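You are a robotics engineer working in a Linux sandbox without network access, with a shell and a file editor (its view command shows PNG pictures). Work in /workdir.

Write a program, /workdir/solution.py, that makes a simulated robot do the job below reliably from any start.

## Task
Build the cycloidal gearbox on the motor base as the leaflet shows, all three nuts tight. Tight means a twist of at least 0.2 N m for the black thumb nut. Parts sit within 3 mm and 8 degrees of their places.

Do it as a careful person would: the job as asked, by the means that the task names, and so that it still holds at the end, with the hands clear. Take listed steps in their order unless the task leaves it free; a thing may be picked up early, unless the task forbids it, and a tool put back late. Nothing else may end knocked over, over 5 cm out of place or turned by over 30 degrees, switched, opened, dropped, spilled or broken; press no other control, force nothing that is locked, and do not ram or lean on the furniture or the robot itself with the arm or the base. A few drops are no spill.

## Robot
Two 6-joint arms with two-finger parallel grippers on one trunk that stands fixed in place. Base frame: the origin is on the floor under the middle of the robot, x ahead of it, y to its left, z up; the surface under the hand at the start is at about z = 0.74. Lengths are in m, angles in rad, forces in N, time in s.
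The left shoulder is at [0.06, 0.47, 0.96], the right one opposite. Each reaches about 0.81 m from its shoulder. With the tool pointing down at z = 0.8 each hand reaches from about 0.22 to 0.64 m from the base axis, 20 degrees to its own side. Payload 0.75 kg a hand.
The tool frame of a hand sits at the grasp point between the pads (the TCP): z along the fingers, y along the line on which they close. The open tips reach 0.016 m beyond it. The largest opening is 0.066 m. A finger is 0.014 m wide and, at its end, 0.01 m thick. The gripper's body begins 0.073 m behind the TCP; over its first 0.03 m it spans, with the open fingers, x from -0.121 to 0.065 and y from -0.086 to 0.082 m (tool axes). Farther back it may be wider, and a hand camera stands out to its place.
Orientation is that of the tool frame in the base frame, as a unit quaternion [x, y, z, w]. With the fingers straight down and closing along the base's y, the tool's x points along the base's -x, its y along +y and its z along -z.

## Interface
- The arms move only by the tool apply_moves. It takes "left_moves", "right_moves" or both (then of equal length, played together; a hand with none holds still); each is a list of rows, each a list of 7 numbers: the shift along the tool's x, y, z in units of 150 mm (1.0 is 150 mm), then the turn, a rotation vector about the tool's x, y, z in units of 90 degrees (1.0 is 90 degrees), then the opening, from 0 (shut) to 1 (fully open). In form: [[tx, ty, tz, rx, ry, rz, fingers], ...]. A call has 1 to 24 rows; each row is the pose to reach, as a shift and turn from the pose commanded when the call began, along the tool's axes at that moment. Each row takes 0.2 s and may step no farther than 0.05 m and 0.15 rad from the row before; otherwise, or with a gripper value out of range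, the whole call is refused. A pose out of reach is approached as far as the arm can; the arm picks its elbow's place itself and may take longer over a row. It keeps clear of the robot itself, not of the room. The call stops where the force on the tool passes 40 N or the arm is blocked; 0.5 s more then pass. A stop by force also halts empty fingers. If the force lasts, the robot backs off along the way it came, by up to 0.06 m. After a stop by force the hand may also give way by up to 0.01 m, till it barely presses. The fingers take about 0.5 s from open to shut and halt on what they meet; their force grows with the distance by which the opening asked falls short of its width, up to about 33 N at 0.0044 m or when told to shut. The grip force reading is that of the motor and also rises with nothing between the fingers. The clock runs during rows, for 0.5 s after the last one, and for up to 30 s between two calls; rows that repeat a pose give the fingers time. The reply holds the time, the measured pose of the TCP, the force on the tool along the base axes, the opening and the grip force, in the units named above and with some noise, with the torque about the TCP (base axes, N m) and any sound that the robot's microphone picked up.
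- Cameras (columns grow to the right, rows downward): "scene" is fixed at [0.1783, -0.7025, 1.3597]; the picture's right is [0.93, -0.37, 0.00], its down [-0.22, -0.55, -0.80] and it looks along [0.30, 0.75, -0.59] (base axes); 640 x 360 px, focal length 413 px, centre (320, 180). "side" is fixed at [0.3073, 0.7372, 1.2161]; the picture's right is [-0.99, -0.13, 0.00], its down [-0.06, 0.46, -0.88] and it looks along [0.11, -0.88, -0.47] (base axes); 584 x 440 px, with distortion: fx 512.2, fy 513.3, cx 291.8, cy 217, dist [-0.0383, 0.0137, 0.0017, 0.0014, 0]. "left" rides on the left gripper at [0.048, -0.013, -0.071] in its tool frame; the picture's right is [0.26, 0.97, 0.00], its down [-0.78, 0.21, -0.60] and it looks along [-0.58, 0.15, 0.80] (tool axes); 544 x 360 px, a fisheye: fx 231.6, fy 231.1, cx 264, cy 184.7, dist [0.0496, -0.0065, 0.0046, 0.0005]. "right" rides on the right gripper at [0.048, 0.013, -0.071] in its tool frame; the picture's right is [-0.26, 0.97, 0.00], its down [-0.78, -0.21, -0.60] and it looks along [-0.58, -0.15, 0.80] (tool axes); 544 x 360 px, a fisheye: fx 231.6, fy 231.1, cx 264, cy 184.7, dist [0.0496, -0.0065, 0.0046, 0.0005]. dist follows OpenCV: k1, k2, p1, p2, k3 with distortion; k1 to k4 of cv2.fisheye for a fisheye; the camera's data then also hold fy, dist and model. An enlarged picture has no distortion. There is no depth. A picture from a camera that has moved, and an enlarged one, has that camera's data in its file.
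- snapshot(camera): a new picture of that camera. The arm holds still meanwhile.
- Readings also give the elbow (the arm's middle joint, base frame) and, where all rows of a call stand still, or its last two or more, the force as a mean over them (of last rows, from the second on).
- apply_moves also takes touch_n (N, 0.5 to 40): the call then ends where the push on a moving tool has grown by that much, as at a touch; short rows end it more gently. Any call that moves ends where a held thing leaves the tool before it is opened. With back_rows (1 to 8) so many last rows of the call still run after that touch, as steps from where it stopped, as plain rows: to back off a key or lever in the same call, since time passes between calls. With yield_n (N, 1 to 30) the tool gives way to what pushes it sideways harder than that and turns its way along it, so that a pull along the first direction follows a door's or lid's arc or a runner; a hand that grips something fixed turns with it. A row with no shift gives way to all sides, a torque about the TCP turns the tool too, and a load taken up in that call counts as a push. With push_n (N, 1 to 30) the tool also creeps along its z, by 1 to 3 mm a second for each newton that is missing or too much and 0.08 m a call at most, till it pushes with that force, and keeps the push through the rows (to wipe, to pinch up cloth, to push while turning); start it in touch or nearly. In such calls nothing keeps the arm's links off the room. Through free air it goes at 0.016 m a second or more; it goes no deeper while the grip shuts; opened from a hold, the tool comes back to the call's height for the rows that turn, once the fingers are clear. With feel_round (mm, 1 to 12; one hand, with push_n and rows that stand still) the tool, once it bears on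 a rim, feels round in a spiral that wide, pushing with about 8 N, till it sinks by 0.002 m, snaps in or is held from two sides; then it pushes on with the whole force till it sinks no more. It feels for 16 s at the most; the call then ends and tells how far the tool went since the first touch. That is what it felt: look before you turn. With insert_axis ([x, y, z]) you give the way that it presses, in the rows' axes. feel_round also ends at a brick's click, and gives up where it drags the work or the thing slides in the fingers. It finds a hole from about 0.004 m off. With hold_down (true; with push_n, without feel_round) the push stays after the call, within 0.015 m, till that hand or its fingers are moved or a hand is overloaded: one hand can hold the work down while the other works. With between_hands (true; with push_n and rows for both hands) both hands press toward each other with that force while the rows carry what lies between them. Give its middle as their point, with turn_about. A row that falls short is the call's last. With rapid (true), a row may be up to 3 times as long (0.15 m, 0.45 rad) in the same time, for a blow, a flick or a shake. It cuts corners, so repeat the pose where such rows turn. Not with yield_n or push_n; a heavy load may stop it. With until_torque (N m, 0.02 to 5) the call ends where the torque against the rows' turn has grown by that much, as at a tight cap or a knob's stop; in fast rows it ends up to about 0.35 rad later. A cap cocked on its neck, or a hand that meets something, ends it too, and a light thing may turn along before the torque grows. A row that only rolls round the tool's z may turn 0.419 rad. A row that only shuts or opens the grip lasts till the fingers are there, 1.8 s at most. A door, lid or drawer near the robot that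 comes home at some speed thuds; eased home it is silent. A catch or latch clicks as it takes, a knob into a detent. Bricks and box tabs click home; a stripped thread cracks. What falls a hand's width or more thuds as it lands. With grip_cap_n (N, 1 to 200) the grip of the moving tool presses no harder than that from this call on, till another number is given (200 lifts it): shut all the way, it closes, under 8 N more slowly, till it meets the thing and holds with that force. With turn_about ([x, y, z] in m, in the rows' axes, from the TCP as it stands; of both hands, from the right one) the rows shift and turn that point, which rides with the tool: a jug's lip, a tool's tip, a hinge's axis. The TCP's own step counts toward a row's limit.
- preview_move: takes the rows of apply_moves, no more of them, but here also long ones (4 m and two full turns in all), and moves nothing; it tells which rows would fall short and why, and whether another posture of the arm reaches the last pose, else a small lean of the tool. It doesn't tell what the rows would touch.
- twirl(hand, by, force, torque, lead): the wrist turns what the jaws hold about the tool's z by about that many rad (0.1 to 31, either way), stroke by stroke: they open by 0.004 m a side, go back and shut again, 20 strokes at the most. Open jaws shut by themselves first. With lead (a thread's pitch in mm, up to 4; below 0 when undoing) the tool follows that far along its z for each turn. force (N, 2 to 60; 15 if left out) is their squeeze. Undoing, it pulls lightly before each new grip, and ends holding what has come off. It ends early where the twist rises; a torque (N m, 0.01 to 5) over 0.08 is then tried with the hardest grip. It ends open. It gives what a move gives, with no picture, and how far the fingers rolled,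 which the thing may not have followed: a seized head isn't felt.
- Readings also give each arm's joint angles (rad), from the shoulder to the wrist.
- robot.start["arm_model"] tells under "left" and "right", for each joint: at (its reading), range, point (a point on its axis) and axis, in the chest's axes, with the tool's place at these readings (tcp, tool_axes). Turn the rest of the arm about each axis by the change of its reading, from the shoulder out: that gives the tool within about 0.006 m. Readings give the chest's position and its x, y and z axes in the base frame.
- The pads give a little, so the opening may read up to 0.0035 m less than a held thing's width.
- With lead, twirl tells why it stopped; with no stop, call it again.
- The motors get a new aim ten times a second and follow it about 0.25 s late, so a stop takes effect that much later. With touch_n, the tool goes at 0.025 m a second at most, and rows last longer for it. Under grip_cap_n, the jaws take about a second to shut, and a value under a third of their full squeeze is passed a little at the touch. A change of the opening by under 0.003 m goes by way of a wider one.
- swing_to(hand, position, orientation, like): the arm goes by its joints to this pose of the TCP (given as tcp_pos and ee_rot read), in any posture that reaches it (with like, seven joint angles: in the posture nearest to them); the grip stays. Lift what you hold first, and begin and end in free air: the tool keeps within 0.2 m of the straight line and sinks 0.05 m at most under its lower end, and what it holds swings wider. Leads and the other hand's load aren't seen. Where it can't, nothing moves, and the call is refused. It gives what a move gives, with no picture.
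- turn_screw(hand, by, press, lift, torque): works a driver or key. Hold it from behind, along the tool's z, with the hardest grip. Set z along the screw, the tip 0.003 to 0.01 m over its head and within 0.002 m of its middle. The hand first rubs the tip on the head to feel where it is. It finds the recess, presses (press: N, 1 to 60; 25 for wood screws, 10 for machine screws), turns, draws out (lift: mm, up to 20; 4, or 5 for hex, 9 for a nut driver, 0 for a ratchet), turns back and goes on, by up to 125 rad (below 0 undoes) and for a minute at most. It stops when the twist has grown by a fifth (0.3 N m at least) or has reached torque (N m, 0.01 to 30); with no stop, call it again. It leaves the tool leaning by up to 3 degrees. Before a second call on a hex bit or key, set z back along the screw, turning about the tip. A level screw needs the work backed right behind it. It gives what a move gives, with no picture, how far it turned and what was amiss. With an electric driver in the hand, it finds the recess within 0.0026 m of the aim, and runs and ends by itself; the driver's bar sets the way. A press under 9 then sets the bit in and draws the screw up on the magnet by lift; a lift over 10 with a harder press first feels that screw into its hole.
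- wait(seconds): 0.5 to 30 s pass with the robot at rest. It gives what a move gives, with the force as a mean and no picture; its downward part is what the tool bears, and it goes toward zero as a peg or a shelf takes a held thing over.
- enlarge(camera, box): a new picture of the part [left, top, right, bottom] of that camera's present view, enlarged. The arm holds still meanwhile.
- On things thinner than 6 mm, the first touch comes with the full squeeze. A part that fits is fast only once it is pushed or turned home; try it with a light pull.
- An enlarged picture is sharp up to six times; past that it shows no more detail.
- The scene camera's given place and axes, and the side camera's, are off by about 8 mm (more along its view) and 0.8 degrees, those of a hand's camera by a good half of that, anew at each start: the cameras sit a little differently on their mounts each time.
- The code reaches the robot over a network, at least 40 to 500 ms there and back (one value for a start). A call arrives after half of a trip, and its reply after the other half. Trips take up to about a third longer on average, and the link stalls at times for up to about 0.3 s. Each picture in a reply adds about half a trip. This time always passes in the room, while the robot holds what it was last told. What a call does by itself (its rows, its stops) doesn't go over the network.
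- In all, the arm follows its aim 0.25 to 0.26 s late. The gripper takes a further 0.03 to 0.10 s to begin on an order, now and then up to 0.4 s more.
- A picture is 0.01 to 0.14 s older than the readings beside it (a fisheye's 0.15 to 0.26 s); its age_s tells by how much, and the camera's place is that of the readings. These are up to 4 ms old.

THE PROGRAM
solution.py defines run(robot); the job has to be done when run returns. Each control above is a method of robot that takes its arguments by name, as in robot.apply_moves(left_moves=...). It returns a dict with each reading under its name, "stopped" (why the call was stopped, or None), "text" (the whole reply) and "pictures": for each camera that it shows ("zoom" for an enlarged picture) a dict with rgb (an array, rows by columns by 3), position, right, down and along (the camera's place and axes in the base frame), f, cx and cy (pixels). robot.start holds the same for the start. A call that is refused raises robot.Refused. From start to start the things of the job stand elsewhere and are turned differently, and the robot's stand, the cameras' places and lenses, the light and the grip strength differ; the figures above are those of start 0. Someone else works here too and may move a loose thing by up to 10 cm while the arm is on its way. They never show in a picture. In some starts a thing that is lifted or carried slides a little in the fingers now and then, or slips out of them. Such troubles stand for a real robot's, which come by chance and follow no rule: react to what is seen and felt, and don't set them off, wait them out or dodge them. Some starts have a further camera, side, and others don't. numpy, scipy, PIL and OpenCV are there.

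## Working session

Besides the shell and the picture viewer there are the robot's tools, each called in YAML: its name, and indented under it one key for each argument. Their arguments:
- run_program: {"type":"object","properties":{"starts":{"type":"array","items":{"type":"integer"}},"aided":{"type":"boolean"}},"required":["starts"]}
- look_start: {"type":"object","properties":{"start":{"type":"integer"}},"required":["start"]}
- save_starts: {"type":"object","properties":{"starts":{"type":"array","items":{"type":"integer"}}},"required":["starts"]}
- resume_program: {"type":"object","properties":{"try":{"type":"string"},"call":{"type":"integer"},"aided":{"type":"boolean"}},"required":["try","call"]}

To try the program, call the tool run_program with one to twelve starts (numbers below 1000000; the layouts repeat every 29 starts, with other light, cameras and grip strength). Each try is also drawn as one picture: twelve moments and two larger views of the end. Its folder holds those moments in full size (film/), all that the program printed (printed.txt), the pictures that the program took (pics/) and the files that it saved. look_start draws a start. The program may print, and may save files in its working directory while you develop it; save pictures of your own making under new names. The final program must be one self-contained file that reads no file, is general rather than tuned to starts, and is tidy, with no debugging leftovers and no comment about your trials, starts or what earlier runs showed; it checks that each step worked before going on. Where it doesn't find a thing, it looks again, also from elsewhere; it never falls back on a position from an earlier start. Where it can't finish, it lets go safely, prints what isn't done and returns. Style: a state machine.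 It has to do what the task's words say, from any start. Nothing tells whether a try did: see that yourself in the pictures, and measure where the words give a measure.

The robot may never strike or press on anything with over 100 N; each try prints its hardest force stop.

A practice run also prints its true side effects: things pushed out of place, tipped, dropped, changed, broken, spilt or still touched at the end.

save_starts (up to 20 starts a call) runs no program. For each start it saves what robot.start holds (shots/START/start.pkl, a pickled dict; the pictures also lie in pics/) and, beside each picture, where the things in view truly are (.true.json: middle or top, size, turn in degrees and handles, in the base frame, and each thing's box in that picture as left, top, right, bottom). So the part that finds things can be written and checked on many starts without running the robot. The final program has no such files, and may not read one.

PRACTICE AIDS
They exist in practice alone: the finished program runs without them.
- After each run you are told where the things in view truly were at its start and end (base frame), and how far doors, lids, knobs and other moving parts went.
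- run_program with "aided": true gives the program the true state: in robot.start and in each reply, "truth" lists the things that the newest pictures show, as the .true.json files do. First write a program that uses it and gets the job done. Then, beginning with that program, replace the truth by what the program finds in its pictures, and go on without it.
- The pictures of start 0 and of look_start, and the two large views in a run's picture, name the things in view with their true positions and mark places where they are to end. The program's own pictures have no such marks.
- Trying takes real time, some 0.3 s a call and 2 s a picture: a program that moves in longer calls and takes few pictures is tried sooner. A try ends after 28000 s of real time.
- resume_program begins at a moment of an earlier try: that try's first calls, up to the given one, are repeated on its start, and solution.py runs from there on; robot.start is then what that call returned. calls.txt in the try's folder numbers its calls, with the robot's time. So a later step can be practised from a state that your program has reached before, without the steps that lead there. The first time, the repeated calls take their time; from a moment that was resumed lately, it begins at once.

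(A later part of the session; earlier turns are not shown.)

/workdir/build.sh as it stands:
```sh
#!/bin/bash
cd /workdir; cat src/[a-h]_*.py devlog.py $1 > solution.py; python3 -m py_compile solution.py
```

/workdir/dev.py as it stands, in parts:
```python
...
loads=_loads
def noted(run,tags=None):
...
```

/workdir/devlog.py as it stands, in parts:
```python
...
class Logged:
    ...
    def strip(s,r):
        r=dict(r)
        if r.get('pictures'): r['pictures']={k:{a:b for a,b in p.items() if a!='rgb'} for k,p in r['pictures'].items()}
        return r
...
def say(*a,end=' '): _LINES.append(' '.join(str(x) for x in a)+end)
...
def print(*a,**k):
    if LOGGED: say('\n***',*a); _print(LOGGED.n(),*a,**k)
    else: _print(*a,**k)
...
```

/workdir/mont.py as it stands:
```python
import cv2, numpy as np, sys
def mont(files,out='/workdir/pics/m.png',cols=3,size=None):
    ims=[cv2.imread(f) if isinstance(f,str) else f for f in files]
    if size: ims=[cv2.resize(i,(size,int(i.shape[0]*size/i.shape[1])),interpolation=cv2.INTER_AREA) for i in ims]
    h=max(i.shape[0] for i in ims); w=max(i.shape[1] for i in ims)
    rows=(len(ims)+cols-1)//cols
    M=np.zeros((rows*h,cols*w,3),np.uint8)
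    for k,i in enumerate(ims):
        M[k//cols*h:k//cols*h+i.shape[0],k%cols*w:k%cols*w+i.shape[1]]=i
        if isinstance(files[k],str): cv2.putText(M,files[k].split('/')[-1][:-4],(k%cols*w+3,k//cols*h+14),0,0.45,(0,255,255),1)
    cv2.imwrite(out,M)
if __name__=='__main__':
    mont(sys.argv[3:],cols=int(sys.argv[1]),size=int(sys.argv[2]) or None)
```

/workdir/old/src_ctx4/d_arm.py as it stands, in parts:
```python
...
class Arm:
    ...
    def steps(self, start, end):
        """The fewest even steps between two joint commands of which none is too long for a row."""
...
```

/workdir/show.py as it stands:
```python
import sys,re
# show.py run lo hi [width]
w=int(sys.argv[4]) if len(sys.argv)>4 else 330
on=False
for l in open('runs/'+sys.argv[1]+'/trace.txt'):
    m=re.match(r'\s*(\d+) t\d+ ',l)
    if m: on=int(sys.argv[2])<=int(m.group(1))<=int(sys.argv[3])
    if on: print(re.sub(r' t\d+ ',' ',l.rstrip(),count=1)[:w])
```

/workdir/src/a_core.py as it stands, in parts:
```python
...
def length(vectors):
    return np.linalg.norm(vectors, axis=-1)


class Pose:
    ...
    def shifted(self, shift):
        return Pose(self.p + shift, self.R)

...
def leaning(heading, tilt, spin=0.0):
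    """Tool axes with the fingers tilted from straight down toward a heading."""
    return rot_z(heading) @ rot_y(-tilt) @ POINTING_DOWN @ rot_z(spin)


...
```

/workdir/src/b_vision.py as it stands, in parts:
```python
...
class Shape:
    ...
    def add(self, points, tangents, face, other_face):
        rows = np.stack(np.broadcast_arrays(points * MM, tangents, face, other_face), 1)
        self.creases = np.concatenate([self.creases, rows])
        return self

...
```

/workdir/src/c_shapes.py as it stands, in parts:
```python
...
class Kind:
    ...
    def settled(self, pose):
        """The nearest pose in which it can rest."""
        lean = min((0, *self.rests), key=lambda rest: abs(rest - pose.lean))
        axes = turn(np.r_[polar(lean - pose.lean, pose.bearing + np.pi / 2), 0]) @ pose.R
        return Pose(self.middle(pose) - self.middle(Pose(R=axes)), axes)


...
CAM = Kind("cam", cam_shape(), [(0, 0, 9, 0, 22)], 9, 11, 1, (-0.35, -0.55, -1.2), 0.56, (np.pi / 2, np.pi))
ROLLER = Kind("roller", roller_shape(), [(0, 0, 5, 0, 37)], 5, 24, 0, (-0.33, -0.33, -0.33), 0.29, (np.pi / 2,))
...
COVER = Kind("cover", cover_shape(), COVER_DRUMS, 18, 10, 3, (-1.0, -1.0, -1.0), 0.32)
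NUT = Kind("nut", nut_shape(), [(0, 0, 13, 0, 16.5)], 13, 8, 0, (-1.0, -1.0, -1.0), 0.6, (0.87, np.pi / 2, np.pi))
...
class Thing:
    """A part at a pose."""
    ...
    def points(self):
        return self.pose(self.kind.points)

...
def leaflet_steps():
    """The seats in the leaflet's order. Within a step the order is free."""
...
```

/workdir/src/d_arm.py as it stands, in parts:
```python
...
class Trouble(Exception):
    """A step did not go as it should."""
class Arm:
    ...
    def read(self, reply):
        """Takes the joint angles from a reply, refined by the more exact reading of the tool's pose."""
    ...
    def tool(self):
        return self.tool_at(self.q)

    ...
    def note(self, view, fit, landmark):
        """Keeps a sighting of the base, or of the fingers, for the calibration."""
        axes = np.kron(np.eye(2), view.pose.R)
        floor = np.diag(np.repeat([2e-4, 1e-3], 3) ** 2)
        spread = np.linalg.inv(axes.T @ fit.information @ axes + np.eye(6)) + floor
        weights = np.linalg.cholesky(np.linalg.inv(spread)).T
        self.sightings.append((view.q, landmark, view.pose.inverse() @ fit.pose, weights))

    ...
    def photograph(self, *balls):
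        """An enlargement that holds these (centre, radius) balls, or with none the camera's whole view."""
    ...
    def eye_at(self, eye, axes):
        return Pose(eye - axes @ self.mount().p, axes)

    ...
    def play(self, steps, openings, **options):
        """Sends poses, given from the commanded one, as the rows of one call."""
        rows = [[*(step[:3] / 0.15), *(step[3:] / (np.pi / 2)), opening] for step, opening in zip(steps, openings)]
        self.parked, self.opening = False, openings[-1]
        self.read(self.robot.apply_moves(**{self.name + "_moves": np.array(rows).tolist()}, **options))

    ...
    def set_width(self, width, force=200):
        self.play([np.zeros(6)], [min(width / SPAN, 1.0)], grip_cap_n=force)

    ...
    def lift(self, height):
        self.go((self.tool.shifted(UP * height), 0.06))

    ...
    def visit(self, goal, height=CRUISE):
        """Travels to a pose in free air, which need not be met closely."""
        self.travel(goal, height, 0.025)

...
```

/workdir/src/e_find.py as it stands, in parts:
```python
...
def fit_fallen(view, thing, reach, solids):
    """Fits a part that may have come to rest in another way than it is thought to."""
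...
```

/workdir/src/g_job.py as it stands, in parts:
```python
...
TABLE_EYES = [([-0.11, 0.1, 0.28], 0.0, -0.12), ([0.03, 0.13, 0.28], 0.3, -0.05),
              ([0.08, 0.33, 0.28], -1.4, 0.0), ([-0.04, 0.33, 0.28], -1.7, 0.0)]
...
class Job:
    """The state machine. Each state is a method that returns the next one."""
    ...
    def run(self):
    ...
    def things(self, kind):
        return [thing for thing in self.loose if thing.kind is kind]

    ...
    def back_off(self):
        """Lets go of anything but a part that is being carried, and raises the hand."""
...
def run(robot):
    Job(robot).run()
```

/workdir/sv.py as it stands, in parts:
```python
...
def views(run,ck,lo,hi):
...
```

```bash
cd /workdir && cat v3.py sv.py; cat > z8.py <<'E'
class X(Job):
    def setup(s):
        s.rng=np.random.default_rng(int(abs(s.base.p[1]+s.base.p[0])*1e6)); S=leaflet_steps(); s.dropped=set()
        if s.rng.random()<.5: s.steps=[S[0],S[1][:3],S[5][:2]]
        else: s.steps=[S[0],S[1][:2],S[2],S[3],S[4]]; s.dropped.add(0)
        s.all=S
    def truth(s):
        T=s.robot.last_truth; T=T.get('things',[]) if isinstance(T,dict) else T
        return [(t['name'][-6:],np.round(t['centre'],3).tolist(),t['tilt']) for t in T if s.thing.kind.name in t['name'] and 'holder' not in t['name'] and (t['tilt']>5 or s.thing.kind not in (ROLLER,NUT) or t['centre'][2]>.76)]
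    def take_stock(s):
        keep=s.steps
        if not s.built and not s.surveys: s.steps=leaflet_steps(); Job.take_stock(s); s.setup(); return s.choose
        out=Job.take_stock(s); return out
    def take_close_up(s):
        Job.take_close_up(s); s.seen_t=getattr(s,'seen_t',{})
    def overlook(s,arm,m):
        for eye, heading, tilt in TABLE_EYES:
            arm.visit(arm.eye_at(m + np.multiply(eye, [1, arm.side, 1]), leaning(heading * arm.side, tilt)))
            s.views.append((arm, arm.photograph()))
            if s.thing and heading==0.3: say('TRUE',s.truth())
    def bring(s):
        if len(s.built) in s.dropped or s.thing.toppled: return Job.bring(s)
        s.dropped.add(len(s.built)); a=s.arm; mode=s.rng.choice(3,p=[.35,.45,.2])
        if mode==1:
            a.lift(0.05+0.09*s.rng.random()); d=(s.base.p-a.tool.p)*[1,1,0]; d/=length(d)
            a.play([np.r_[(d*0.012*(k+1))@a.tool.R,0,0,0] for k in range(4)],[0,1,1,1])
        else:
            if mode==2 and Job.bring(s)!=s.insert: say('stop-drop')
            a.set_width(a.width+0.01)
        a.set_width(0); print('DROP',s.thing.kind.name,mode,a.tool.p)
        raise Trouble('dropped')
    def screw(s): return s.complete
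    def give_up(s):
        s.back_off(); print('SKIP',s.steps[0][0].kind.name)
        if s.steps[0][0].kind not in (ROLLER,NUT,CAM): return None
        s.steps[0].pop(); s.steps=[x for x in s.steps if x]; s.setbacks=0; s.held=None; s.unchecked=False; s.dropped.discard(len(s.built)); return s.choose
SETBACKS_PER_PART=5
import builtins
def main(r):
    X(r).run()
E
grep -n "wanted" src/g_job.py
```

```text
from sv import *
import re
for run in sorted(glob.glob('runs/04[01]_*')):
    tr=open(run+'/trace.txt').read(); hi=int(re.findall(r'(\d+) t\d+ take_stock',tr)[0])
    j,V=views(run,hi,1,hi); old=j.loose; j.loose=[]
    top=TableTop(V,j.station,placed(BASE_DRUMS,j.base)); j.clutter=top.clutter()
    for kind in KINDS:
        j.loose+=top.find(kind,{'roller':7,'nut':3}.get(kind.name,1),j.room().points,[],[],0.9)
    f=lambda A,B:[(t.kind.name,*t.pose.p[:2].round(3).tolist()) for t in A if not any(u.kind is t.kind and length(u.pose.p-t.pose.p)<0.008 for u in B)]
    print(run,len(old),len(j.loose),'new',f(j.loose,old),'lost',f(old,j.loose),flush=True)
from dev import *
def views(run,ck,lo,hi):
    log,notes=load(run); j=loads(run+'/ck_%d.pkl'%ck); V=[]
    for n in range(lo,hi+1):
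        name,k,r,t=log[n]
        if name=='snapshot':
            a=[x for x in j.arms if x.name==k['camera']][0]
            m=n
            while a.name+'_joint angles' not in log[m][2]: m-=1
            a.read({**log[m][2],'stopped':None})
            v=View(pic(log,n),Pose()); v.q,v.width,v.turn=a.q,a.width,np.zeros(3); v.call=n; V.append(a.register(v))
    return j,V
def topim(top): return np.clip(np.exp(top.tones)*130,0,255).astype(np.uint8)[:,:,::-1].copy()
if __name__=='__main__':
    ims=[]
    for ck,lo,hi in ((62,1,62),(381,350,381),(413,382,413)):
        j,V=views('runs/035_start0',ck,lo,hi); top=TableTop(V,j.station,placed(BASE_DRUMS,j.base)); ims.append(cv2.resize(topim(top),None,fx=2,fy=2))
        sp=top.spots(ROLLER); taken=np.r_[j.base(rings(BASE_DRUMS)),top.wood(),*[t.points() for t in j.loose if t.kind is not ROLLER]]
        sp=[s for s in sp if length(taken[:,:2]-s[:2]).min()>0.008]
        print(len(V),len(sp),[(*s[:2].round(3).tolist(),round(top.match(ROLLER,s)[1],2)) for s in sp[:24]])
    mont(ims,'/tmp/a.png',2)
100:            wanted = sum(seat.kind is kind for step in self.steps for seat in step) - len(self.things(kind))
101:            if wanted > 0:
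105:                self.loose += clearest(kind, matches, self.refuted, 0.7 if sought else 0.9)[:wanted]
```

```bash
cd /workdir && cat > z8.py <<'E'
class X(Job):
    extra=np.zeros((0,3)); rng=None
    def setup(s):
        s.rng=np.random.default_rng(int(abs(s.base.p[1]+s.base.p[0])*1e6)); S=s.steps; s.dropped=set()
        s.A=s.base.p[1]>-0.045
        if s.A: s.steps=[S[0],S[1],S[5],S[2],S[3],S[4]]
        else: s.dropped.add(0)
        s.done=[]
    def occupied(s,without=None): return np.r_[Job.occupied(s,without),s.extra]
    def truth(s):
        T=s.robot.last_truth; T=T.get('things',[]) if isinstance(T,dict) else T
        return [(np.round(t['centre'],3).tolist(),t['tilt']) for t in T if s.thing.kind.name in t['name'] and 'holder' not in t['name'] and (t['tilt']>5 or s.thing.kind not in (ROLLER,NUT) or t['centre'][2]>.76)]
    def take_stock(s):
        if s.rng is None: s.setup()
        return Job.take_stock(s)
    def overlook(s,arm,m):
        for eye, heading, tilt in TABLE_EYES:
            arm.visit(arm.eye_at(m + np.multiply(eye, [1, arm.side, 1]), leaning(heading * arm.side, tilt)))
            s.views.append((arm, arm.photograph()))
            if s.thing and heading==0.3: say('TRUE',s.truth())
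    def bring(s):
        if len(s.done) in s.dropped or s.thing.toppled: return Job.bring(s)
        s.dropped.add(len(s.done)); a=s.arm; mode=s.rng.choice(3,p=[.35,.45,.2])
        if mode==1:
            a.lift(0.05+0.09*s.rng.random()); d=(s.base.p-a.tool.p)*[1,1,0]; d/=length(d)
            a.play([np.r_[(d*0.012*(k+1))@a.tool.R,0,0,0] for k in range(4)],[0,1,1,1])
        else:
            if mode==2 and Job.bring(s)!=s.insert: say('stop-drop')
            a.set_width(a.width+0.01)
        a.set_width(0); print('DROP',s.thing.kind.name,mode,a.tool.p)
        raise Trouble('dropped')
    def screw(s): return s.complete
    def next(s,kind):
        s.done.append(kind)
        if kind is ROLLER and s.done.count(ROLLER)>=3:
            R=s.things(ROLLER); s.extra=np.concatenate([s.extra]+[t.points() for t in R]); s.loose=[t for t in s.loose if t not in R]; s.steps=[x for x in s.steps if x[0].kind is not ROLLER]
        if kind is COVER or s.done.count(NUT)>=2: return s.finish
        return s.choose
    def complete(s):
        Job.complete(s); print('BUILT',s.seat.kind.name); return s.next(s.seat.kind)
    def give_up(s):
        s.back_off(); kind=s.steps[0][0].kind; print('SKIP',kind.name)
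        if kind not in (ROLLER,NUT,CAM) or s.held: return Job.give_up(s)
        s.steps[0].pop(); s.steps=[x for x in s.steps if x]; s.setbacks=0; s.held=None; s.unchecked=False; return s.next(kind)
SETBACKS_PER_PART=4
def main(r):
    X(r).run()
E
cat > v3.py <<'E'
from sv import *
import re
for run in sorted(glob.glob('runs/04[012]_*')):
    tr=open(run+'/trace.txt').read(); hi=int(re.findall(r'(\d+) t\d+ take_stock',tr)[0])
    j,V=views(run,hi,1,hi); old=j.loose; j.loose=[]
    class A:
        register=staticmethod(lambda v:v)
    j.views=[(A,v) for v in V]; j.steps=leaflet_steps(); j.take_stock()
    f=lambda A,B:[(t.kind.name,*t.pose.p[:2].round(3).tolist()) for t in A if not any(u.kind is t.kind and length(u.pose.p-t.pose.p)<0.008 for u in B)]
    print(run,len(old),len(j.loose),'new',f(j.loose,old),'lost',f(old,j.loose),flush=True)
E
cat > aa3.py <<'E'
from dev import *
# upright cams and nuts must stay upright under fit_fallen
for run in sorted(glob.glob('runs/04[012]_*')):
    o=[]
    for v in noted(run,['look']):
        kind,pose=v.note['items'][0]
        if kind.rests and v.note['score']>0.6 and (kind is not ROLLER or len(o)%4==0):
            t=time.time(); th=Thing(kind,kind.settled(pose.shifted([.002,.001,0]))); f=fit_fallen(v,th,0.015,v.note['solids']); o.append('%s%.2f%s'%(kind.name[0],f.score,'' if f.pose.lean<.3 else '!L%.1f(%.2f)'%(f.pose.lean,v.note['score'])))
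    print(run,' '.join(o),'%.0fs'%(time.time()-t),flush=True)
E
./build.sh z8.py; (timeout 2400 python3 v3.py > /tmp/v3.txt 2>&1; timeout 2000 python3 aa3.py > /tmp/aa3.txt 2>&1 ) > /dev/null 2>&1 &
sleep 45; cat /tmp/v3.txt
```

```text
runs/040_start14 14 14 new [] lost []
```

run_program:
  starts: [4,5,9,12]
  aided: true

```text
start 4: the program ran to its end; ended at 2442 s after 867 calls; force stops 0; side effects: none; picture: runs/045_start4/film.png
truly, at the start (base frame, m): brass cam middle [0.573, 0.141, 0.751], turned 81.0 degrees; steel roller middle [0.385, 0.365, 0.758], turned -28.0 degrees; steel roller middle [0.613, 0.195, 0.758], turned 159.0 degrees; steel roller middle [0.289, -0.068, 0.758], turned -149.0 degrees; steel roller middle [0.571, -0.014, 0.758], turned 80.0 degrees; steel roller middle [0.275, -0.004, 0.758], turned 80.0 degrees; steel roller middle [0.321, -0.004, 0.758], turned 91.0 degrees; steel roller middle [0.354, 0.374, 0.758], turned 104.0 degrees; green lobed disc middle [0.434, 0.183, 0.751], turned 71.0 degrees; purple output flange middle [0.526, 0.261, 0.768], turned -142.0 degrees; clear cover middle [0.56, -0.186, 0.75], turned 176.0 degrees; black thumb nut middle [0.484, -0.078, 0.748], turned -164.0 degrees; black thumb nut middle [0.323, 0.105, 0.748], turned -167.0 degrees; black thumb nut middle [0.434, -0.239, 0.748], turned 97.0 degrees; motor base middle [0.455, 0.03, 0.795], turned -90.0 degrees; roller holder middle [0.34, 0.22, 0.749], turned -90.0 degrees
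truly, at the end (base frame, m): brass cam middle [0.32, 0.022, 0.749], turned -135.0 degrees; steel roller middle [0.385, 0.365, 0.758], turned -28.0 degrees; steel roller middle [0.429, 0.009, 0.812], turned 129.0 degrees; steel roller middle [0.455, -0.003, 0.812], turned 0.0 degrees; steel roller middle [0.571, -0.014, 0.758], turned 80.0 degrees; steel roller middle [0.296, -0.13, 0.758], turned 48.0 degrees; steel roller middle [0.423, 0.037, 0.812], turned 111.0 degrees; steel roller middle [0.354, 0.374, 0.758], turned 104.0 degrees; green lobed disc middle [0.434, 0.183, 0.751], turned 71.0 degrees; purple output flange middle [0.526, 0.261, 0.768], turned -142.0 degrees; clear cover middle [0.56, -0.186, 0.75], turned 176.0 degrees; black thumb nut middle [0.635, -0.065, 0.751], turned -176.0 degrees; black thumb nut middle [0.426, -0.02, 0.852], turned 16.0 degrees; black thumb nut middle [0.434, -0.239, 0.748], turned 97.0 degrees; brass collet middle [0.335, -0.44, 0.766], turned -90.0 degrees; blue lock pin middle [0.331, 0.508, 0.755], turned -90.0 degrees
77 DROP cam 2 [0.296  0.0509 0.8267]
77 Setback: dropped
120 Setback: the cam is not where it was seen
157 Setback: no cam is found
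194 Setback: no cam is found
231 Setback: no cam is found
234 SKIP cam
246 DROP roller 0 [ 0.2886 -0.0679  0.8231]
246 Setback: dropped
331 BUILT roller
342 DROP roller 2 [0.4673 0.0596 0.9074]
342 Setback: dropped
426 BUILT roller
436 DROP roller 1 [ 0.4036 -0.0157  0.9   ]
436 Setback: dropped
476 Setback: there is no room to grip the fallen roller
577 BUILT roller
589 DROP nut 0 [0.3228 0.103  0.8041]
589 Setback: dropped
694 BUILT nut
704 DROP nut 1 [ 0.4687 -0.0396  0.9552]
704 Setback: dropped
742 Setback: there is no room to grip the fallen nut
783 Setback: the nut is not where it was seen
826 Setback: the nut is not where it was seen
863 Setback: there is no room to grip the fallen nut
866 SKIP nut
867 The gearbox is built and its three nuts are tight.
867 calls 867 real 4179 s

start 5: the program ran to its end; ended at 1970 s after 762 calls; force stops 0; side effects: none; picture: runs/045_start5/film.png
truly, at the start (base frame, m): brass cam middle [0.372, 0.228, 0.751], turned -116.0 degrees; steel roller middle [0.509, 0.148, 0.758], turned -20.0 degrees; steel roller middle [0.446, 0.073, 0.758], turned -12.0 degrees; steel roller middle [0.321, -0.185, 0.758], turned 49.0 degrees; steel roller middle [0.279, 0.043, 0.758], turned -33.0 degrees; steel roller middle [0.321, -0.146, 0.758], turned -101.0 degrees; steel roller middle [0.267, -0.067, 0.758], turned 82.0 degrees; steel roller middle [0.598, 0.134, 0.758], turned 114.0 degrees; green lobed disc middle [0.443, 0.187, 0.751], turned 30.0 degrees; purple output flange middle [0.576, -0.059, 0.768], turned 2.0 degrees; clear cover middle [0.501, -0.294, 0.75], turned 139.0 degrees; black thumb nut middle [0.38, -0.357, 0.748], turned -122.0 degrees; black thumb nut middle [0.306, -0.004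, 0.748], turned 167.0 degrees; black thumb nut middle [0.342, -0.099, 0.748], turned 129.0 degrees; motor base middle [0.455, -0.07, 0.795], turned -90.0 degrees; roller holder middle [0.34, 0.12, 0.749], turned -90.0 degrees
truly, at the end (base frame, m): brass cam middle [0.455, -0.072, 0.815], turned -84.0 degrees; steel roller middle [0.509, 0.148, 0.758], turned -20.0 degrees; steel roller middle [0.446, 0.073, 0.758], turned -12.0 degrees; steel roller middle [0.429, -0.091, 0.812], turned 57.0 degrees; steel roller middle [0.455, -0.103, 0.812], turned -80.0 degrees; steel roller middle [0.481, -0.091, 0.812], turned -120.0 degrees; steel roller middle [0.376, -0.15, 0.758], turned -113.0 degrees; steel roller middle [0.598, 0.134, 0.758], turned 114.0 degrees; green lobed disc middle [0.455, -0.072, 0.815], turned 151.0 degrees; purple output flange middle [0.456, -0.07, 0.834], turned -30.0 degrees; clear cover middle [0.501, -0.294, 0.75], turned 139.0 degrees; black thumb nut middle [0.38, -0.357, 0.748], turned -122.0 degrees; black thumb nut middle [0.306, -0.004, 0.748], turned 167.0 degrees; black thumb nut middle [0.342, -0.099, 0.748], turned 129.0 degrees; blue lock pin middle [0.331, 0.408, 0.755], turned -90.0 degrees; blue lock pin middle [0.331, 0.452, 0.755], turned -90.0 degrees
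106 BUILT cam
116 DROP roller 1 [ 0.3128 -0.0655  0.9193]
116 Setback: dropped
176 BUILT roller
189 DROP roller 2 [ 0.4801 -0.0906  0.9094]
189 Setback: dropped
232 BUILT roller
243 DROP roller 1 [ 0.3239 -0.0685  0.9717]
243 Setback: dropped
311 Setback: the roller is not in the fingers
362 Setback: stopped in row 8 (right hand): the held thing left the tool; the commanded pose is now the measured one
443 BUILT roller
455 DROP disc 0 [0.4386 0.1804 0.8088]
455 Setback: dropped
522 BUILT disc
534 DROP flange 0 [ 0.5741 -0.0652  0.838 ]
534 Setback: dropped
598 BUILT flange
600 Setback: the cover is not where it was seen
641 Setback: the cover is not where it was seen
678 Setback: no cover is found
715 Setback: no cover is found
752 Setback: no cover is found
755 SKIP cover
762 Not done: 1 x cover, 3 x nut
762 calls 762 real 3597 s

start 9: the program ran to its end; ended at 1915 s after 752 calls; force stops 0; side effects: none; picture: runs/045_start9/film.png
truly, at the start (base frame, m): brass cam middle [0.567, -0.035, 0.751], turned -1.0 degrees; steel roller middle [0.305, 0.257, 0.758], turned 59.0 degrees; steel roller middle [0.473, 0.19, 0.758], turned 135.0 degrees; steel roller middle [0.35, 0.242, 0.758], turned -86.0 degrees; steel roller middle [0.357, 0.003, 0.758], turned -174.0 degrees; steel roller middle [0.516, 0.054, 0.758], turned 121.0 degrees; steel roller middle [0.433, 0.09, 0.758], turned -147.0 degrees; steel roller middle [0.345, -0.097, 0.758], turned 149.0 degrees; green lobed disc middle [0.614, 0.166, 0.751], turned -76.0 degrees; purple output flange middle [0.605, -0.131, 0.768], turned 169.0 degrees; clear cover middle [0.606, -0.294, 0.75], turned 12.0 degrees; black thumb nut middle [0.454, 0.048, 0.748], turned 51.0 degrees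; black thumb nut middle [0.307, -0.35, 0.748], turned 169.0 degrees; black thumb nut middle [0.467, -0.238, 0.748], turned 53.0 degrees; roller holder middle [0.34, 0.12, 0.749], turned -90.0 degrees; motor base middle [0.455, -0.07, 0.795], turned -90.0 degrees
truly, at the end (base frame, m): brass cam middle [0.456, -0.073, 0.815], turned -89.0 degrees; steel roller middle [0.305, 0.257, 0.758], turned 59.0 degrees; steel roller middle [0.473, 0.19, 0.758], turned 135.0 degrees; steel roller middle [0.35, 0.242, 0.758], turned -86.0 degrees; steel roller middle [0.455, -0.104, 0.812], turned -147.0 degrees; steel roller middle [0.481, -0.092, 0.812], turned 168.0 degrees; steel roller middle [0.47, -0.041, 0.812], turned -150.0 degrees; steel roller middle [0.417, 0.148, 0.758], turned 168.0 degrees; green lobed disc middle [0.456, -0.073, 0.815], turned -150.0 degrees; purple output flange middle [0.456, -0.071, 0.834], turned -150.0 degrees; clear cover middle [0.45, -0.059, 0.842], turned 29.0 degrees; black thumb nut middle [0.454, 0.048, 0.748], turned 51.0 degrees; black thumb nut middle [0.307, -0.35, 0.748], turned 169.0 degrees; black thumb nut middle [0.467, -0.238, 0.748], turned 53.0 degrees; blue lock pin middle [0.331, 0.408, 0.755], turned -90.0 degrees; blue lock pin middle [0.331, 0.452, 0.755], turned -90.0 degrees
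110 BUILT cam
121 DROP roller 1 [ 0.3894 -0.0892  0.9693]
121 Setback: dropped
169 Setback: the fingers of the left hand do not get round the part
207 Setback: there is no room to grip the fallen roller
286 BUILT roller
300 DROP roller 2 [ 0.4635 -0.04    0.9068]
300 Setback: dropped
398 BUILT roller
411 DROP roller 1 [0.4305 0.0417 0.9464]
411 Setback: dropped
458 Setback: the roller is not in the fingers
521 BUILT roller
533 DROP disc 0 [0.6053 0.1665 0.8093]
533 Setback: dropped
598 BUILT disc
612 DROP flange 0 [ 0.599  -0.1366  0.838 ]
612 Setback: dropped
675 BUILT flange
685 DROP cover 0 [ 0.6057 -0.3108  0.8063]
685 Setback: dropped
750 BUILT cover
752 The gearbox is built and its three nuts are tight.
752 calls 752 real 3460 s

start 12: the program ran to its end; ended at 2333 s after 800 calls; force stops 1, the hardest at 45 N; side effects: none; picture: runs/045_start12/film.png
truly, at the start (base frame, m): brass cam middle [0.59, 0.101, 0.751], turned 59.0 degrees; steel roller middle [0.38, 0.357, 0.758], turned -119.0 degrees; steel roller middle [0.264, 0.396, 0.758], turned 165.0 degrees; steel roller middle [0.403, 0.191, 0.758], turned -70.0 degrees; steel roller middle [0.312, 0.391, 0.758], turned 18.0 degrees; steel roller middle [0.532, 0.319, 0.758], turned -40.0 degrees; steel roller middle [0.525, 0.144, 0.758], turned -157.0 degrees; steel roller middle [0.472, 0.321, 0.758], turned -7.0 degrees; green lobed disc middle [0.464, 0.215, 0.751], turned -65.0 degrees; purple output flange middle [0.479, 0.385, 0.768], turned -58.0 degrees; clear cover middle [0.523, -0.11, 0.75], turned 43.0 degrees; black thumb nut middle [0.399, -0.069, 0.748], turned -156.0 degrees; black thumb nut middle [0.48, -0.232, 0.748], turned 112.0 degrees;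 black thumb nut middle [0.331, -0.23, 0.748], turned -50.0 degrees; motor base middle [0.405, 0.08, 0.795], turned -90.0 degrees; roller holder middle [0.29, 0.27, 0.749], turned -90.0 degrees
truly, at the end (base frame, m): brass cam middle [0.279, -0.097, 0.749], turned 10.0 degrees; steel roller middle [0.371, 0.346, 0.745], turned -45.0 degrees; steel roller middle [0.264, 0.396, 0.758], turned 165.0 degrees; steel roller middle [0.406, 0.047, 0.812], turned 0.0 degrees; steel roller middle [0.312, 0.391, 0.758], turned 18.0 degrees; steel roller middle [0.347, -0.103, 0.758], turned -1.0 degrees; steel roller middle [0.432, 0.06, 0.812], turned -169.0 degrees; steel roller middle [0.42, 0.11, 0.812], turned 12.0 degrees; green lobed disc middle [0.464, 0.215, 0.751], turned -65.0 degrees; purple output flange middle [0.479, 0.385, 0.768], turned -58.0 degrees; clear cover middle [0.523, -0.11, 0.75], turned 43.0 degrees; black thumb nut middle [0.464, 0.081, 0.852], turned -164.0 degrees; black thumb nut middle [0.48, -0.232, 0.748], turned 112.0 degrees; black thumb nut middle [0.377, 0.03, 0.852], turned 40.0 degrees; brass collet middle [0.285, -0.39, 0.766], turned -90.0 degrees; blue lock pin middle [0.281, 0.558, 0.755], turned -90.0 degrees
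72 DROP cam 1 [0.5406 0.0944 0.8704]
72 Setback: dropped
114 Setback: the cam is not where it was seen
150 Setback: no cam is found
217 Setback: the fingers of the right hand do not get round the part
260 Setback: the right arm cannot take a pose
263 SKIP cam
276 DROP roller 1 [0.5186 0.2735 0.9029]
276 Setback: dropped
361 BUILT roller
370 DROP roller 0 [0.5277 0.142  0.8186]
370 Setback: dropped
411 Setback: the roller is not where it was seen
468 BUILT roller
478 DROP roller 0 [0.3862 0.3564 0.8206]
478 Setback: dropped
527 Setback: the roller is not where it was seen
573 Setback: stopped in row 6 (left hand): the force on the tool passed its limit at 45 N (the readings are from after the stop); the commanded pose is now the measured one
652 BUILT roller
663 DROP nut 0 [ 0.3983 -0.0701  0.8086]
663 Setback: dropped
724 BUILT nut
738 DROP nut 1 [ 0.3377 -0.1796  0.933 ]
738 Setback: dropped
798 BUILT nut
800 The gearbox is built and its three nuts are tight.
800 calls 800 real 4089 s
```

```bash
cd /workdir; cat /tmp/v3.txt /tmp/aa3.txt; python3 show.py 045_start5 598 760 420; grep -n "take_stock" runs/045_start5/trace.txt | cut -c1-70
```

```text
runs/040_start14 14 14 new [] lost []
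runs/040_start15 13 14 new [('roller', 0.604, 0.075)] lost []
runs/040_start19 14 14 new [('roller', 0.509, 0.22)] lost [('roller', 0.761, 0.327)]
runs/040_start2 14 14 new [] lost []
runs/041_start17 13 14 new [('roller', 0.285, 0.294)] lost []
runs/041_start3 14 14 new [] lost []
runs/041_start43 13 14 new [('flange', 0.693, 0.294)] lost []
runs/041_start48 14 14 new [('cam', 0.326, 0.203)] lost [('cam', 0.325, 0.201)]
runs/042_start20 14 14 new [] lost []
runs/042_start21 14 14 new [] lost []
runs/042_start22 14 14 new [] lost []
runs/042_start23 14 14 new [] lost []
runs/040_start14 c0.85 c0.87 c0.88 f0.81 f0.82 n0.85 n0.87 n0.85 n0.84 n0.82 n0.86 7s
runs/040_start15 c0.89 c0.89 f0.81 f0.84 f0.81 f0.84 n0.84 n0.85 n0.81 n0.85 11s
runs/040_start19 c0.85 c0.89 c0.82 c0.88 r0.75 f0.82 f0.83 f0.81 f0.82 f0.83 n0.84 n0.83 n0.79 n0.84 n0.81 n0.84 7s
runs/040_start2 c0.88 c0.84 c0.87 f0.79 f0.83 n0.84 n0.85 n0.85 n0.86 n0.83 n0.88 18s
runs/041_start17 c0.88 c0.85 c0.88 f0.78 f0.81 n0.84 n0.85 n0.82 n0.85 n0.81 n0.85 8s
runs/041_start3 c0.86 c0.88 c0.89 f0.81 f0.82 n0.85 n0.86 n0.80 n0.86 n0.83 n0.86 18s
runs/041_start43 c0.87 c0.87 c0.86 f0.81 f0.82 n0.85 n0.86 n0.84 n0.85 n0.83 n0.87 8s
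runs/041_start48 c0.88 c0.90 c0.82 c0.86 r0.75 f0.81 f0.84 f0.79 f0.82 n0.84 n0.83 n0.81 n0.83 n0.78 n0.85 12s
runs/042_start20 c0.88 c0.89 c0.88!L3.1(0.82) c0.89!L3.1(0.84) r0.75 1s
runs/042_start21 c0.88 c0.89 c0.89 10s
runs/042_start22 c0.88 c0.88 c0.90 f0.79 f0.81 f0.83 n0.83 n0.85 n0.81 n0.84 n0.80 n0.85 n0.83 n0.85 13s
runs/042_start23 c0.88 c0.88 c0.90 f0.81 f0.83 n0.85 n0.86 n0.84 n0.85 n0.84 n0.86 10s
598 choose plan right tilt 0.06 cost 0.0
  598 approach cover [ 0.508 -0.285] look 0.56 (-1.5,-1.3,0.1,2049.7)
*** Setback: the cover is not where it was seen
  600 recover
  603 survey TRUE [([0.501, -0.294, 0.75], 0)] TRUE [([0.501, -0.294, 0.75], 0)]
  637 search_gearbox ongear 0.18/1934 (0.9,6.0,24.6) lean 0.09
  637 take_stock [('co', 0.508, -0.285), ('nu', 0.339, -0.1), ('nu', 0.377, -0.358), ('nu', 0.304, -0.004)]
637 choose plan right tilt 0.05 cost 0.0
  638 approach cover [ 0.508 -0.285] look 0.45 (-1.4,-1.1,3.2,2051.1)
*** Setback: the cover is not where it was seen
  641 recover
  644 survey TRUE [([0.501, -0.294, 0.75], 0)] TRUE [([0.501, -0.294, 0.75], 0)]
  678 search_gearbox ongear 0.19/2155 (-3.6,0.7,28.3) lean 0.06
  678 take_stock [('nu', 0.303, -0.004), ('nu', 0.339, -0.1), ('nu', 0.378, -0.359)]
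678 choose
*** Setback: no cover is found
  678 recover
  681 survey TRUE [([0.501, -0.294, 0.75], 0)] TRUE [([0.501, -0.294, 0.75], 0)]
  715 search_gearbox ongear 0.19/1943 (0.1,5.7,24.4) lean 0.09
  715 take_stock [('nu', 0.34, -0.1), ('nu', 0.303, -0.004), ('nu', 0.377, -0.359)]
715 choose
*** Setback: no cover is found
  715 recover
  718 survey TRUE [([0.501, -0.294, 0.75], 0)] TRUE [([0.501, -0.294, 0.75], 0)]
  752 search_gearbox ongear 0.20/2214 (-26.9,14.1,46.8) lean 0.10
  752 take_stock [('nu', 0.304, -0.004), ('nu', 0.34, -0.1), ('nu', 0.377, -0.358)]
752 choose
*** Setback: no cover is found
*** SKIP cover
  755 give_up
  758 put_aside
*** Not done: 1 x cover, 3 x nut
*** calls 762 real 3597 s
3:  61 t163 take_stock [('co', 0.51, -0.285), ('di', 0.441, 0.187), ('
24:  154 t596 take_stock [('co', 0.51, -0.289), ('di', 0.441, 0.187), 
52:  281 t1224 take_stock [('co', 0.51, -0.286), ('di', 0.441, 0.187),
66:  349 t1555 take_stock [('co', 0.508, -0.286), ('di', 0.441, 0.187)
75:  401 t1799 take_stock [('co', 0.508, -0.285), ('di', 0.441, 0.187)
96:  494 t2177 take_stock [('co', 0.508, -0.286), ('di', 0.435, 0.18),
112:  573 t2640 take_stock [('co', 0.508, -0.285), ('fl', 0.573, -0.06
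126:  637 t2986 take_stock [('co', 0.508, -0.285), ('nu', 0.339, -0.1)
133:  678 t3176 take_stock [('nu', 0.303, -0.004), ('nu', 0.339, -0.1)
139:  715 t3353 take_stock [('nu', 0.34, -0.1), ('nu', 0.303, -0.004),
145:  752 t3560 take_stock [('nu', 0.304, -0.004), ('nu', 0.34, -0.1),
```

```bash
cd /workdir && cat q7.py; python3 q7.py 045_start5 598 642 look
```

```text
from dev import *
run='runs/'+sys.argv[1]; lo,hi=int(sys.argv[2]),int(sys.argv[3]); tags=sys.argv[4].split(',') if len(sys.argv)>4 else ['look','hand','seated']
V=[v for v in noted(run,tags) if lo<=v.call<=hi]
mont([shot(v,320,r=max(0.032,v.note['items'][-1][0].radius*1.3)) for v in V],'/tmp/a.png',min(5,len(V)))
```

View /tmp/a.png

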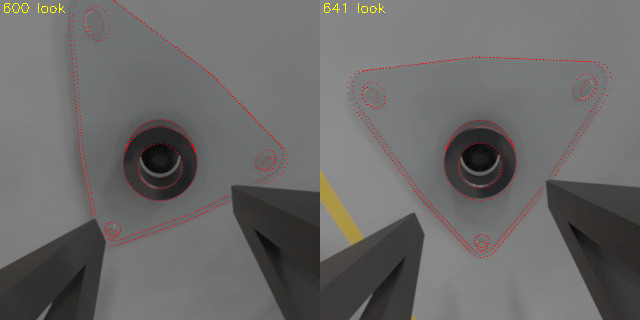

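```bash
cd /workdir && cat > aa4.py <<'E'
from dev import *
import collections
S=collections.defaultdict(list)
for run in sorted(glob.glob('runs/04[0125]_*')+glob.glob('runs/038*')):
    log,notes=loads(run+'/log.pkl'); best={}
    for n in notes:
        if n.get('tag') in('look','hand','seated'):
            k=(n['tag'],n['items'][0][0].name,n['call']); best[k]=max(best.get(k,0),n['score'])
    for (t,k,c),s in best.items(): S[t,k].append((round(s,2),run[-6:].strip('t'),c))
for k in sorted(S):
    v=sorted(S[k]); print(k,len(v),'med',v[len(v)//2][0],' '.join('%.2f(%s:%d)'%x for x in v[:9]))
E
python3 aa4.py; python3 show.py 045_start4 61 234 520 | cut -c1-520
```

```text
('hand', 'cam') 76 med 0.87 0.66(start1:203) 0.69(start1:206) 0.73(art20:135) 0.76(art22:86) 0.77(art19:106) 0.77(art20:124) 0.77(art20:152) 0.80(art48:150) 0.80(start2:90)
('hand', 'cover') 50 med 0.66 0.53(start9:734) 0.56(start9:736) 0.59(art19:451) 0.59(art48:491) 0.59(start9:747) 0.60(art22:313) 0.60(art48:505) 0.60(start6:374) 0.61(art19:465)
('hand', 'disc') 62 med 0.81 0.64(art15:494) 0.72(art17:346) 0.72(art22:270) 0.72(art48:430) 0.74(art15:497) 0.74(art22:259) 0.74(art48:413) 0.74(start3:273) 0.75(art19:389)
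('hand', 'flange') 67 med 0.79 0.72(art15:581) 0.74(art15:540) 0.74(art23:290) 0.75(art15:542) 0.75(art15:551) 0.75(art17:361) 0.75(start2:289) 0.75(start2:291) 0.76(art15:566)
('hand', 'nut') 160 med 0.84 0.77(art17:571) 0.78(art17:564) 0.78(art19:634) 0.78(art43:633) 0.79(art14:697) 0.79(art14:704) 0.79(art15:806) 0.79(art19:805) 0.79(art23:451)
('hand', 'roller') 452 med 0.85 0.52(start5:291) 0.59(start5:294) 0.64(start4:178) 0.64(start6:140) 0.66(start8:227) 0.67(start6:235) 0.68(start4:394) 0.68(start8:189) 0.69(art19:173)
('look', 'cam') 84 med 0.88 0.01(start4:68) 0.03(start1:86) 0.42(art21:108) 0.45(start1:219) 0.46(art21:249) 0.46(start4:120) 0.48(art21:180) 0.49(art21:144) 0.50(start1:197)
('look', 'cover') 34 med 0.75 0.45(start5:641) 0.56(start5:600) 0.64(start2:308) 0.64(start3:303) 0.65(start2:310) 0.65(start3:305) 0.66(art19:447) 0.66(art48:487) 0.70(art19:445)
('look', 'disc') 49 med 0.85 0.22(art20:352) 0.25(art20:389) 0.25(art20:599) 0.27(art20:427) 0.30(art20:462) 0.81(art15:488) 0.81(art15:490) 0.81(art22:250) 0.82(art19:348)
('look', 'flange') 48 med 0.82 0.78(art17:352) 0.78(start5:527) 0.79(art22:276) 0.79(art48:459) 0.79(start2:283) 0.79(start5:577) 0.79(start8:387) 0.80(art19:417) 0.80(art22:278)
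('look', 'nut') 107 med 0.85 0.45(start4:783) 0.46(start4:826) 0.78(art48:758) 0.79(art19:619) 0.79(start4:874) 0.80(art22:790) 0.80(start3:653) 0.80(start4:696) 0.81(art15:798)
('look', 'roller') 343 med 0.81 0.05(art15:372) 0.06(start4:287) 0.18(art15:408) 0.18(start4:405) 0.30(art15:253) 0.46(art17:265) 0.53(art12:527) 0.54(art12:411) 0.55(art12:614)
('seated', 'cam') 16 med 0.81 0.75(start5:106) 0.77(art22:89) 0.77(art43:96) 0.78(art15:89) 0.78(art23:90) 0.78(start2:93) 0.79(art17:94) 0.80(start4:146) 0.81(art14:96)
('seated', 'cover') 15 med 0.68 0.60(art48:508) 0.65(art22:327) 0.66(art19:468) 0.66(start9:750) 0.67(start6:377) 0.68(art14:404) 0.68(start2:330) 0.68(start3:328) 0.68(start4:578)
('seated', 'disc') 16 med 0.82 0.78(art22:273) 0.79(start6:328) 0.80(art17:349) 0.80(art48:433) 0.81(art19:392) 0.81(art23:279) 0.81(start3:276) 0.81(start5:522) 0.82(art43:301)
('seated', 'flange') 16 med 0.81 0.77(art48:483) 0.78(art22:299) 0.80(art14:376) 0.80(art43:358) 0.80(start3:298) 0.80(start4:552) 0.81(art17:373) 0.81(art19:443) 0.81(start5:598)
('seated', 'nut') 504 med 0.86 0.79(art17:574) 0.80(art23:582) 0.81(art17:751) 0.81(art19:808) 0.81(art19:843) 0.81(art19:1127) 0.81(art19:1143) 0.81(art22:494) 0.82(art17:712)
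('seated', 'roller') 118 med 0.75 0.56(start9:398) 0.59(art20:200) 0.61(art20:304) 0.62(start4:186) 0.63(art20:220) 0.64(art20:261) 0.64(art23:133) 0.64(start6:182) 0.65(art14:272)
  61 take_stock [('co', 0.558, -0.175), ('di', 0.433, 0.182), ('fl', 0.524, 0.261), ('ca', 0.57, 0.14), ('nu', 0.483, -0.078), ('nu', 0.322, 0.105), ('nu', 0.432, -0.239), ('ro', 0.274, -0.004), ('ro', 0.353, 0.375), ('ro', 0.384, 0.365), ('ro', 0.569, -0.015), ('ro', 0.612, 0.194), ('ro', 0.318, -0.003), ('ro', 0.286, -0.066)]
61 choose plan left tilt 0.25 cost 0.2
  61 approach cam [0.57 0.14] look 0.88 (0.8,0.6,0.9,-1722.2) plan left tilt 0.18 cost 0.1 look 0.84 (-0.2,-0.4,-0.1,7.3) plan left tilt 0.18 cost 0.1
  67 take go (0.3,0.4,0.4) look 0.87 (-0.1,0.0,-0.3,6.6) go (-0.2,0.6,0.3) w16.4 go (-1.7,-0.7,-3.9)
  72 bring hand 0.90 (-0.2,0.7,-0.0,1.4,8.9) stop stop-drop w26.8 w0.0
*** DROP cam 2 [0.296  0.0509 0.8267]
*** Setback: dropped
  77 recover w8.0
  81 survey TRUE [([0.32, 0.022, 0.749], 90)] TRUE [([0.32, 0.022, 0.749], 90)]
  115 search_gearbox ongear 0.39/1010 (-0.6,-0.9,0.0) lean 0.08
  115 take_stock [('co', 0.558, -0.173), ('di', 0.433, 0.182), ('fl', 0.525, 0.26), ('ca', 0.358, 0.255), ('nu', 0.483, -0.078), ('nu', 0.322, 0.106), ('nu', 0.432, -0.239), ('ro', 0.384, 0.366), ('ro', 0.354, 0.375), ('ro', 0.273, -0.003), ('ro', 0.569, -0.015), ('ro', 0.319, -0.004), ('ro', 0.286, -0.068), ('ro', 0.612, 0.194)]
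115 choose plan left tilt 0.28 cost 6.9
  117 approach cam [0.358 0.255] look 0.24 (-4.3,-1.2,-7.4,125.0) look 0.23 (-2.6,-3.2,-7.1,-620.3) look 0.45 L1.50 (1.6,2.4,6.4,73.6) look 0.46 L1.57 (1.7,4.0,5.7,-6.3) look 0.32 L2.86 (-3.4,-9.2,-13.7,-1460.9)
*** Setback: the cam is not where it was seen
  120 recover
  123 survey TRUE [([0.32, 0.022, 0.749], 90)] TRUE [([0.32, 0.022, 0.749], 90)]
  157 search_gearbox ongear 0.38/1016 (-0.7,-0.6,-0.1) lean 0.04
  157 take_stock [('co', 0.558, -0.174), ('di', 0.433, 0.182), ('fl', 0.525, 0.261), ('nu', 0.432, -0.239), ('nu', 0.483, -0.078), ('nu', 0.322, 0.106), ('ro', 0.354, 0.375), ('ro', 0.385, 0.365), ('ro', 0.274, -0.003), ('ro', 0.611, 0.194), ('ro', 0.569, -0.014), ('ro', 0.288, -0.066), ('ro', 0.319, -0.004)]
157 choose
*** Setback: no cam is found
  157 recover
  160 survey TRUE [([0.32, 0.022, 0.749], 90)] TRUE [([0.32, 0.022, 0.749], 90)]
  194 search_gearbox ongear 0.37/1008 (-0.7,-0.8,-0.6) lean 0.04
  194 take_stock [('co', 0.558, -0.174), ('di', 0.433, 0.182), ('fl', 0.525, 0.261), ('nu', 0.432, -0.239), ('nu', 0.483, -0.078), ('nu', 0.322, 0.106), ('ro', 0.353, 0.375), ('ro', 0.274, -0.004), ('ro', 0.384, 0.366), ('ro', 0.287, -0.066), ('ro', 0.569, -0.015), ('ro', 0.612, 0.194), ('ro', 0.319, -0.005)]
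194 choose
*** Setback: no cam is found
  194 recover
  197 survey TRUE [([0.32, 0.022, 0.749], 90)] TRUE [([0.32, 0.022, 0.749], 90)]
  231 search_gearbox ongear 0.37/1005 (-0.8,-0.8,0.2) lean 0.03
  231 take_stock [('co', 0.558, -0.173), ('di', 0.433, 0.182), ('fl', 0.525, 0.26), ('nu', 0.483, -0.078), ('nu', 0.322, 0.106), ('nu', 0.432, -0.239), ('ro', 0.384, 0.365), ('ro', 0.286, -0.067), ('ro', 0.354, 0.375), ('ro', 0.569, -0.015), ('ro', 0.611, 0.195), ('ro', 0.319, -0.004), ('ro', 0.273, -0.002)]
231 choose
*** Setback: no cam is found
*** SKIP cam
234 choose plan left tilt 0.09 cost 0.0
```

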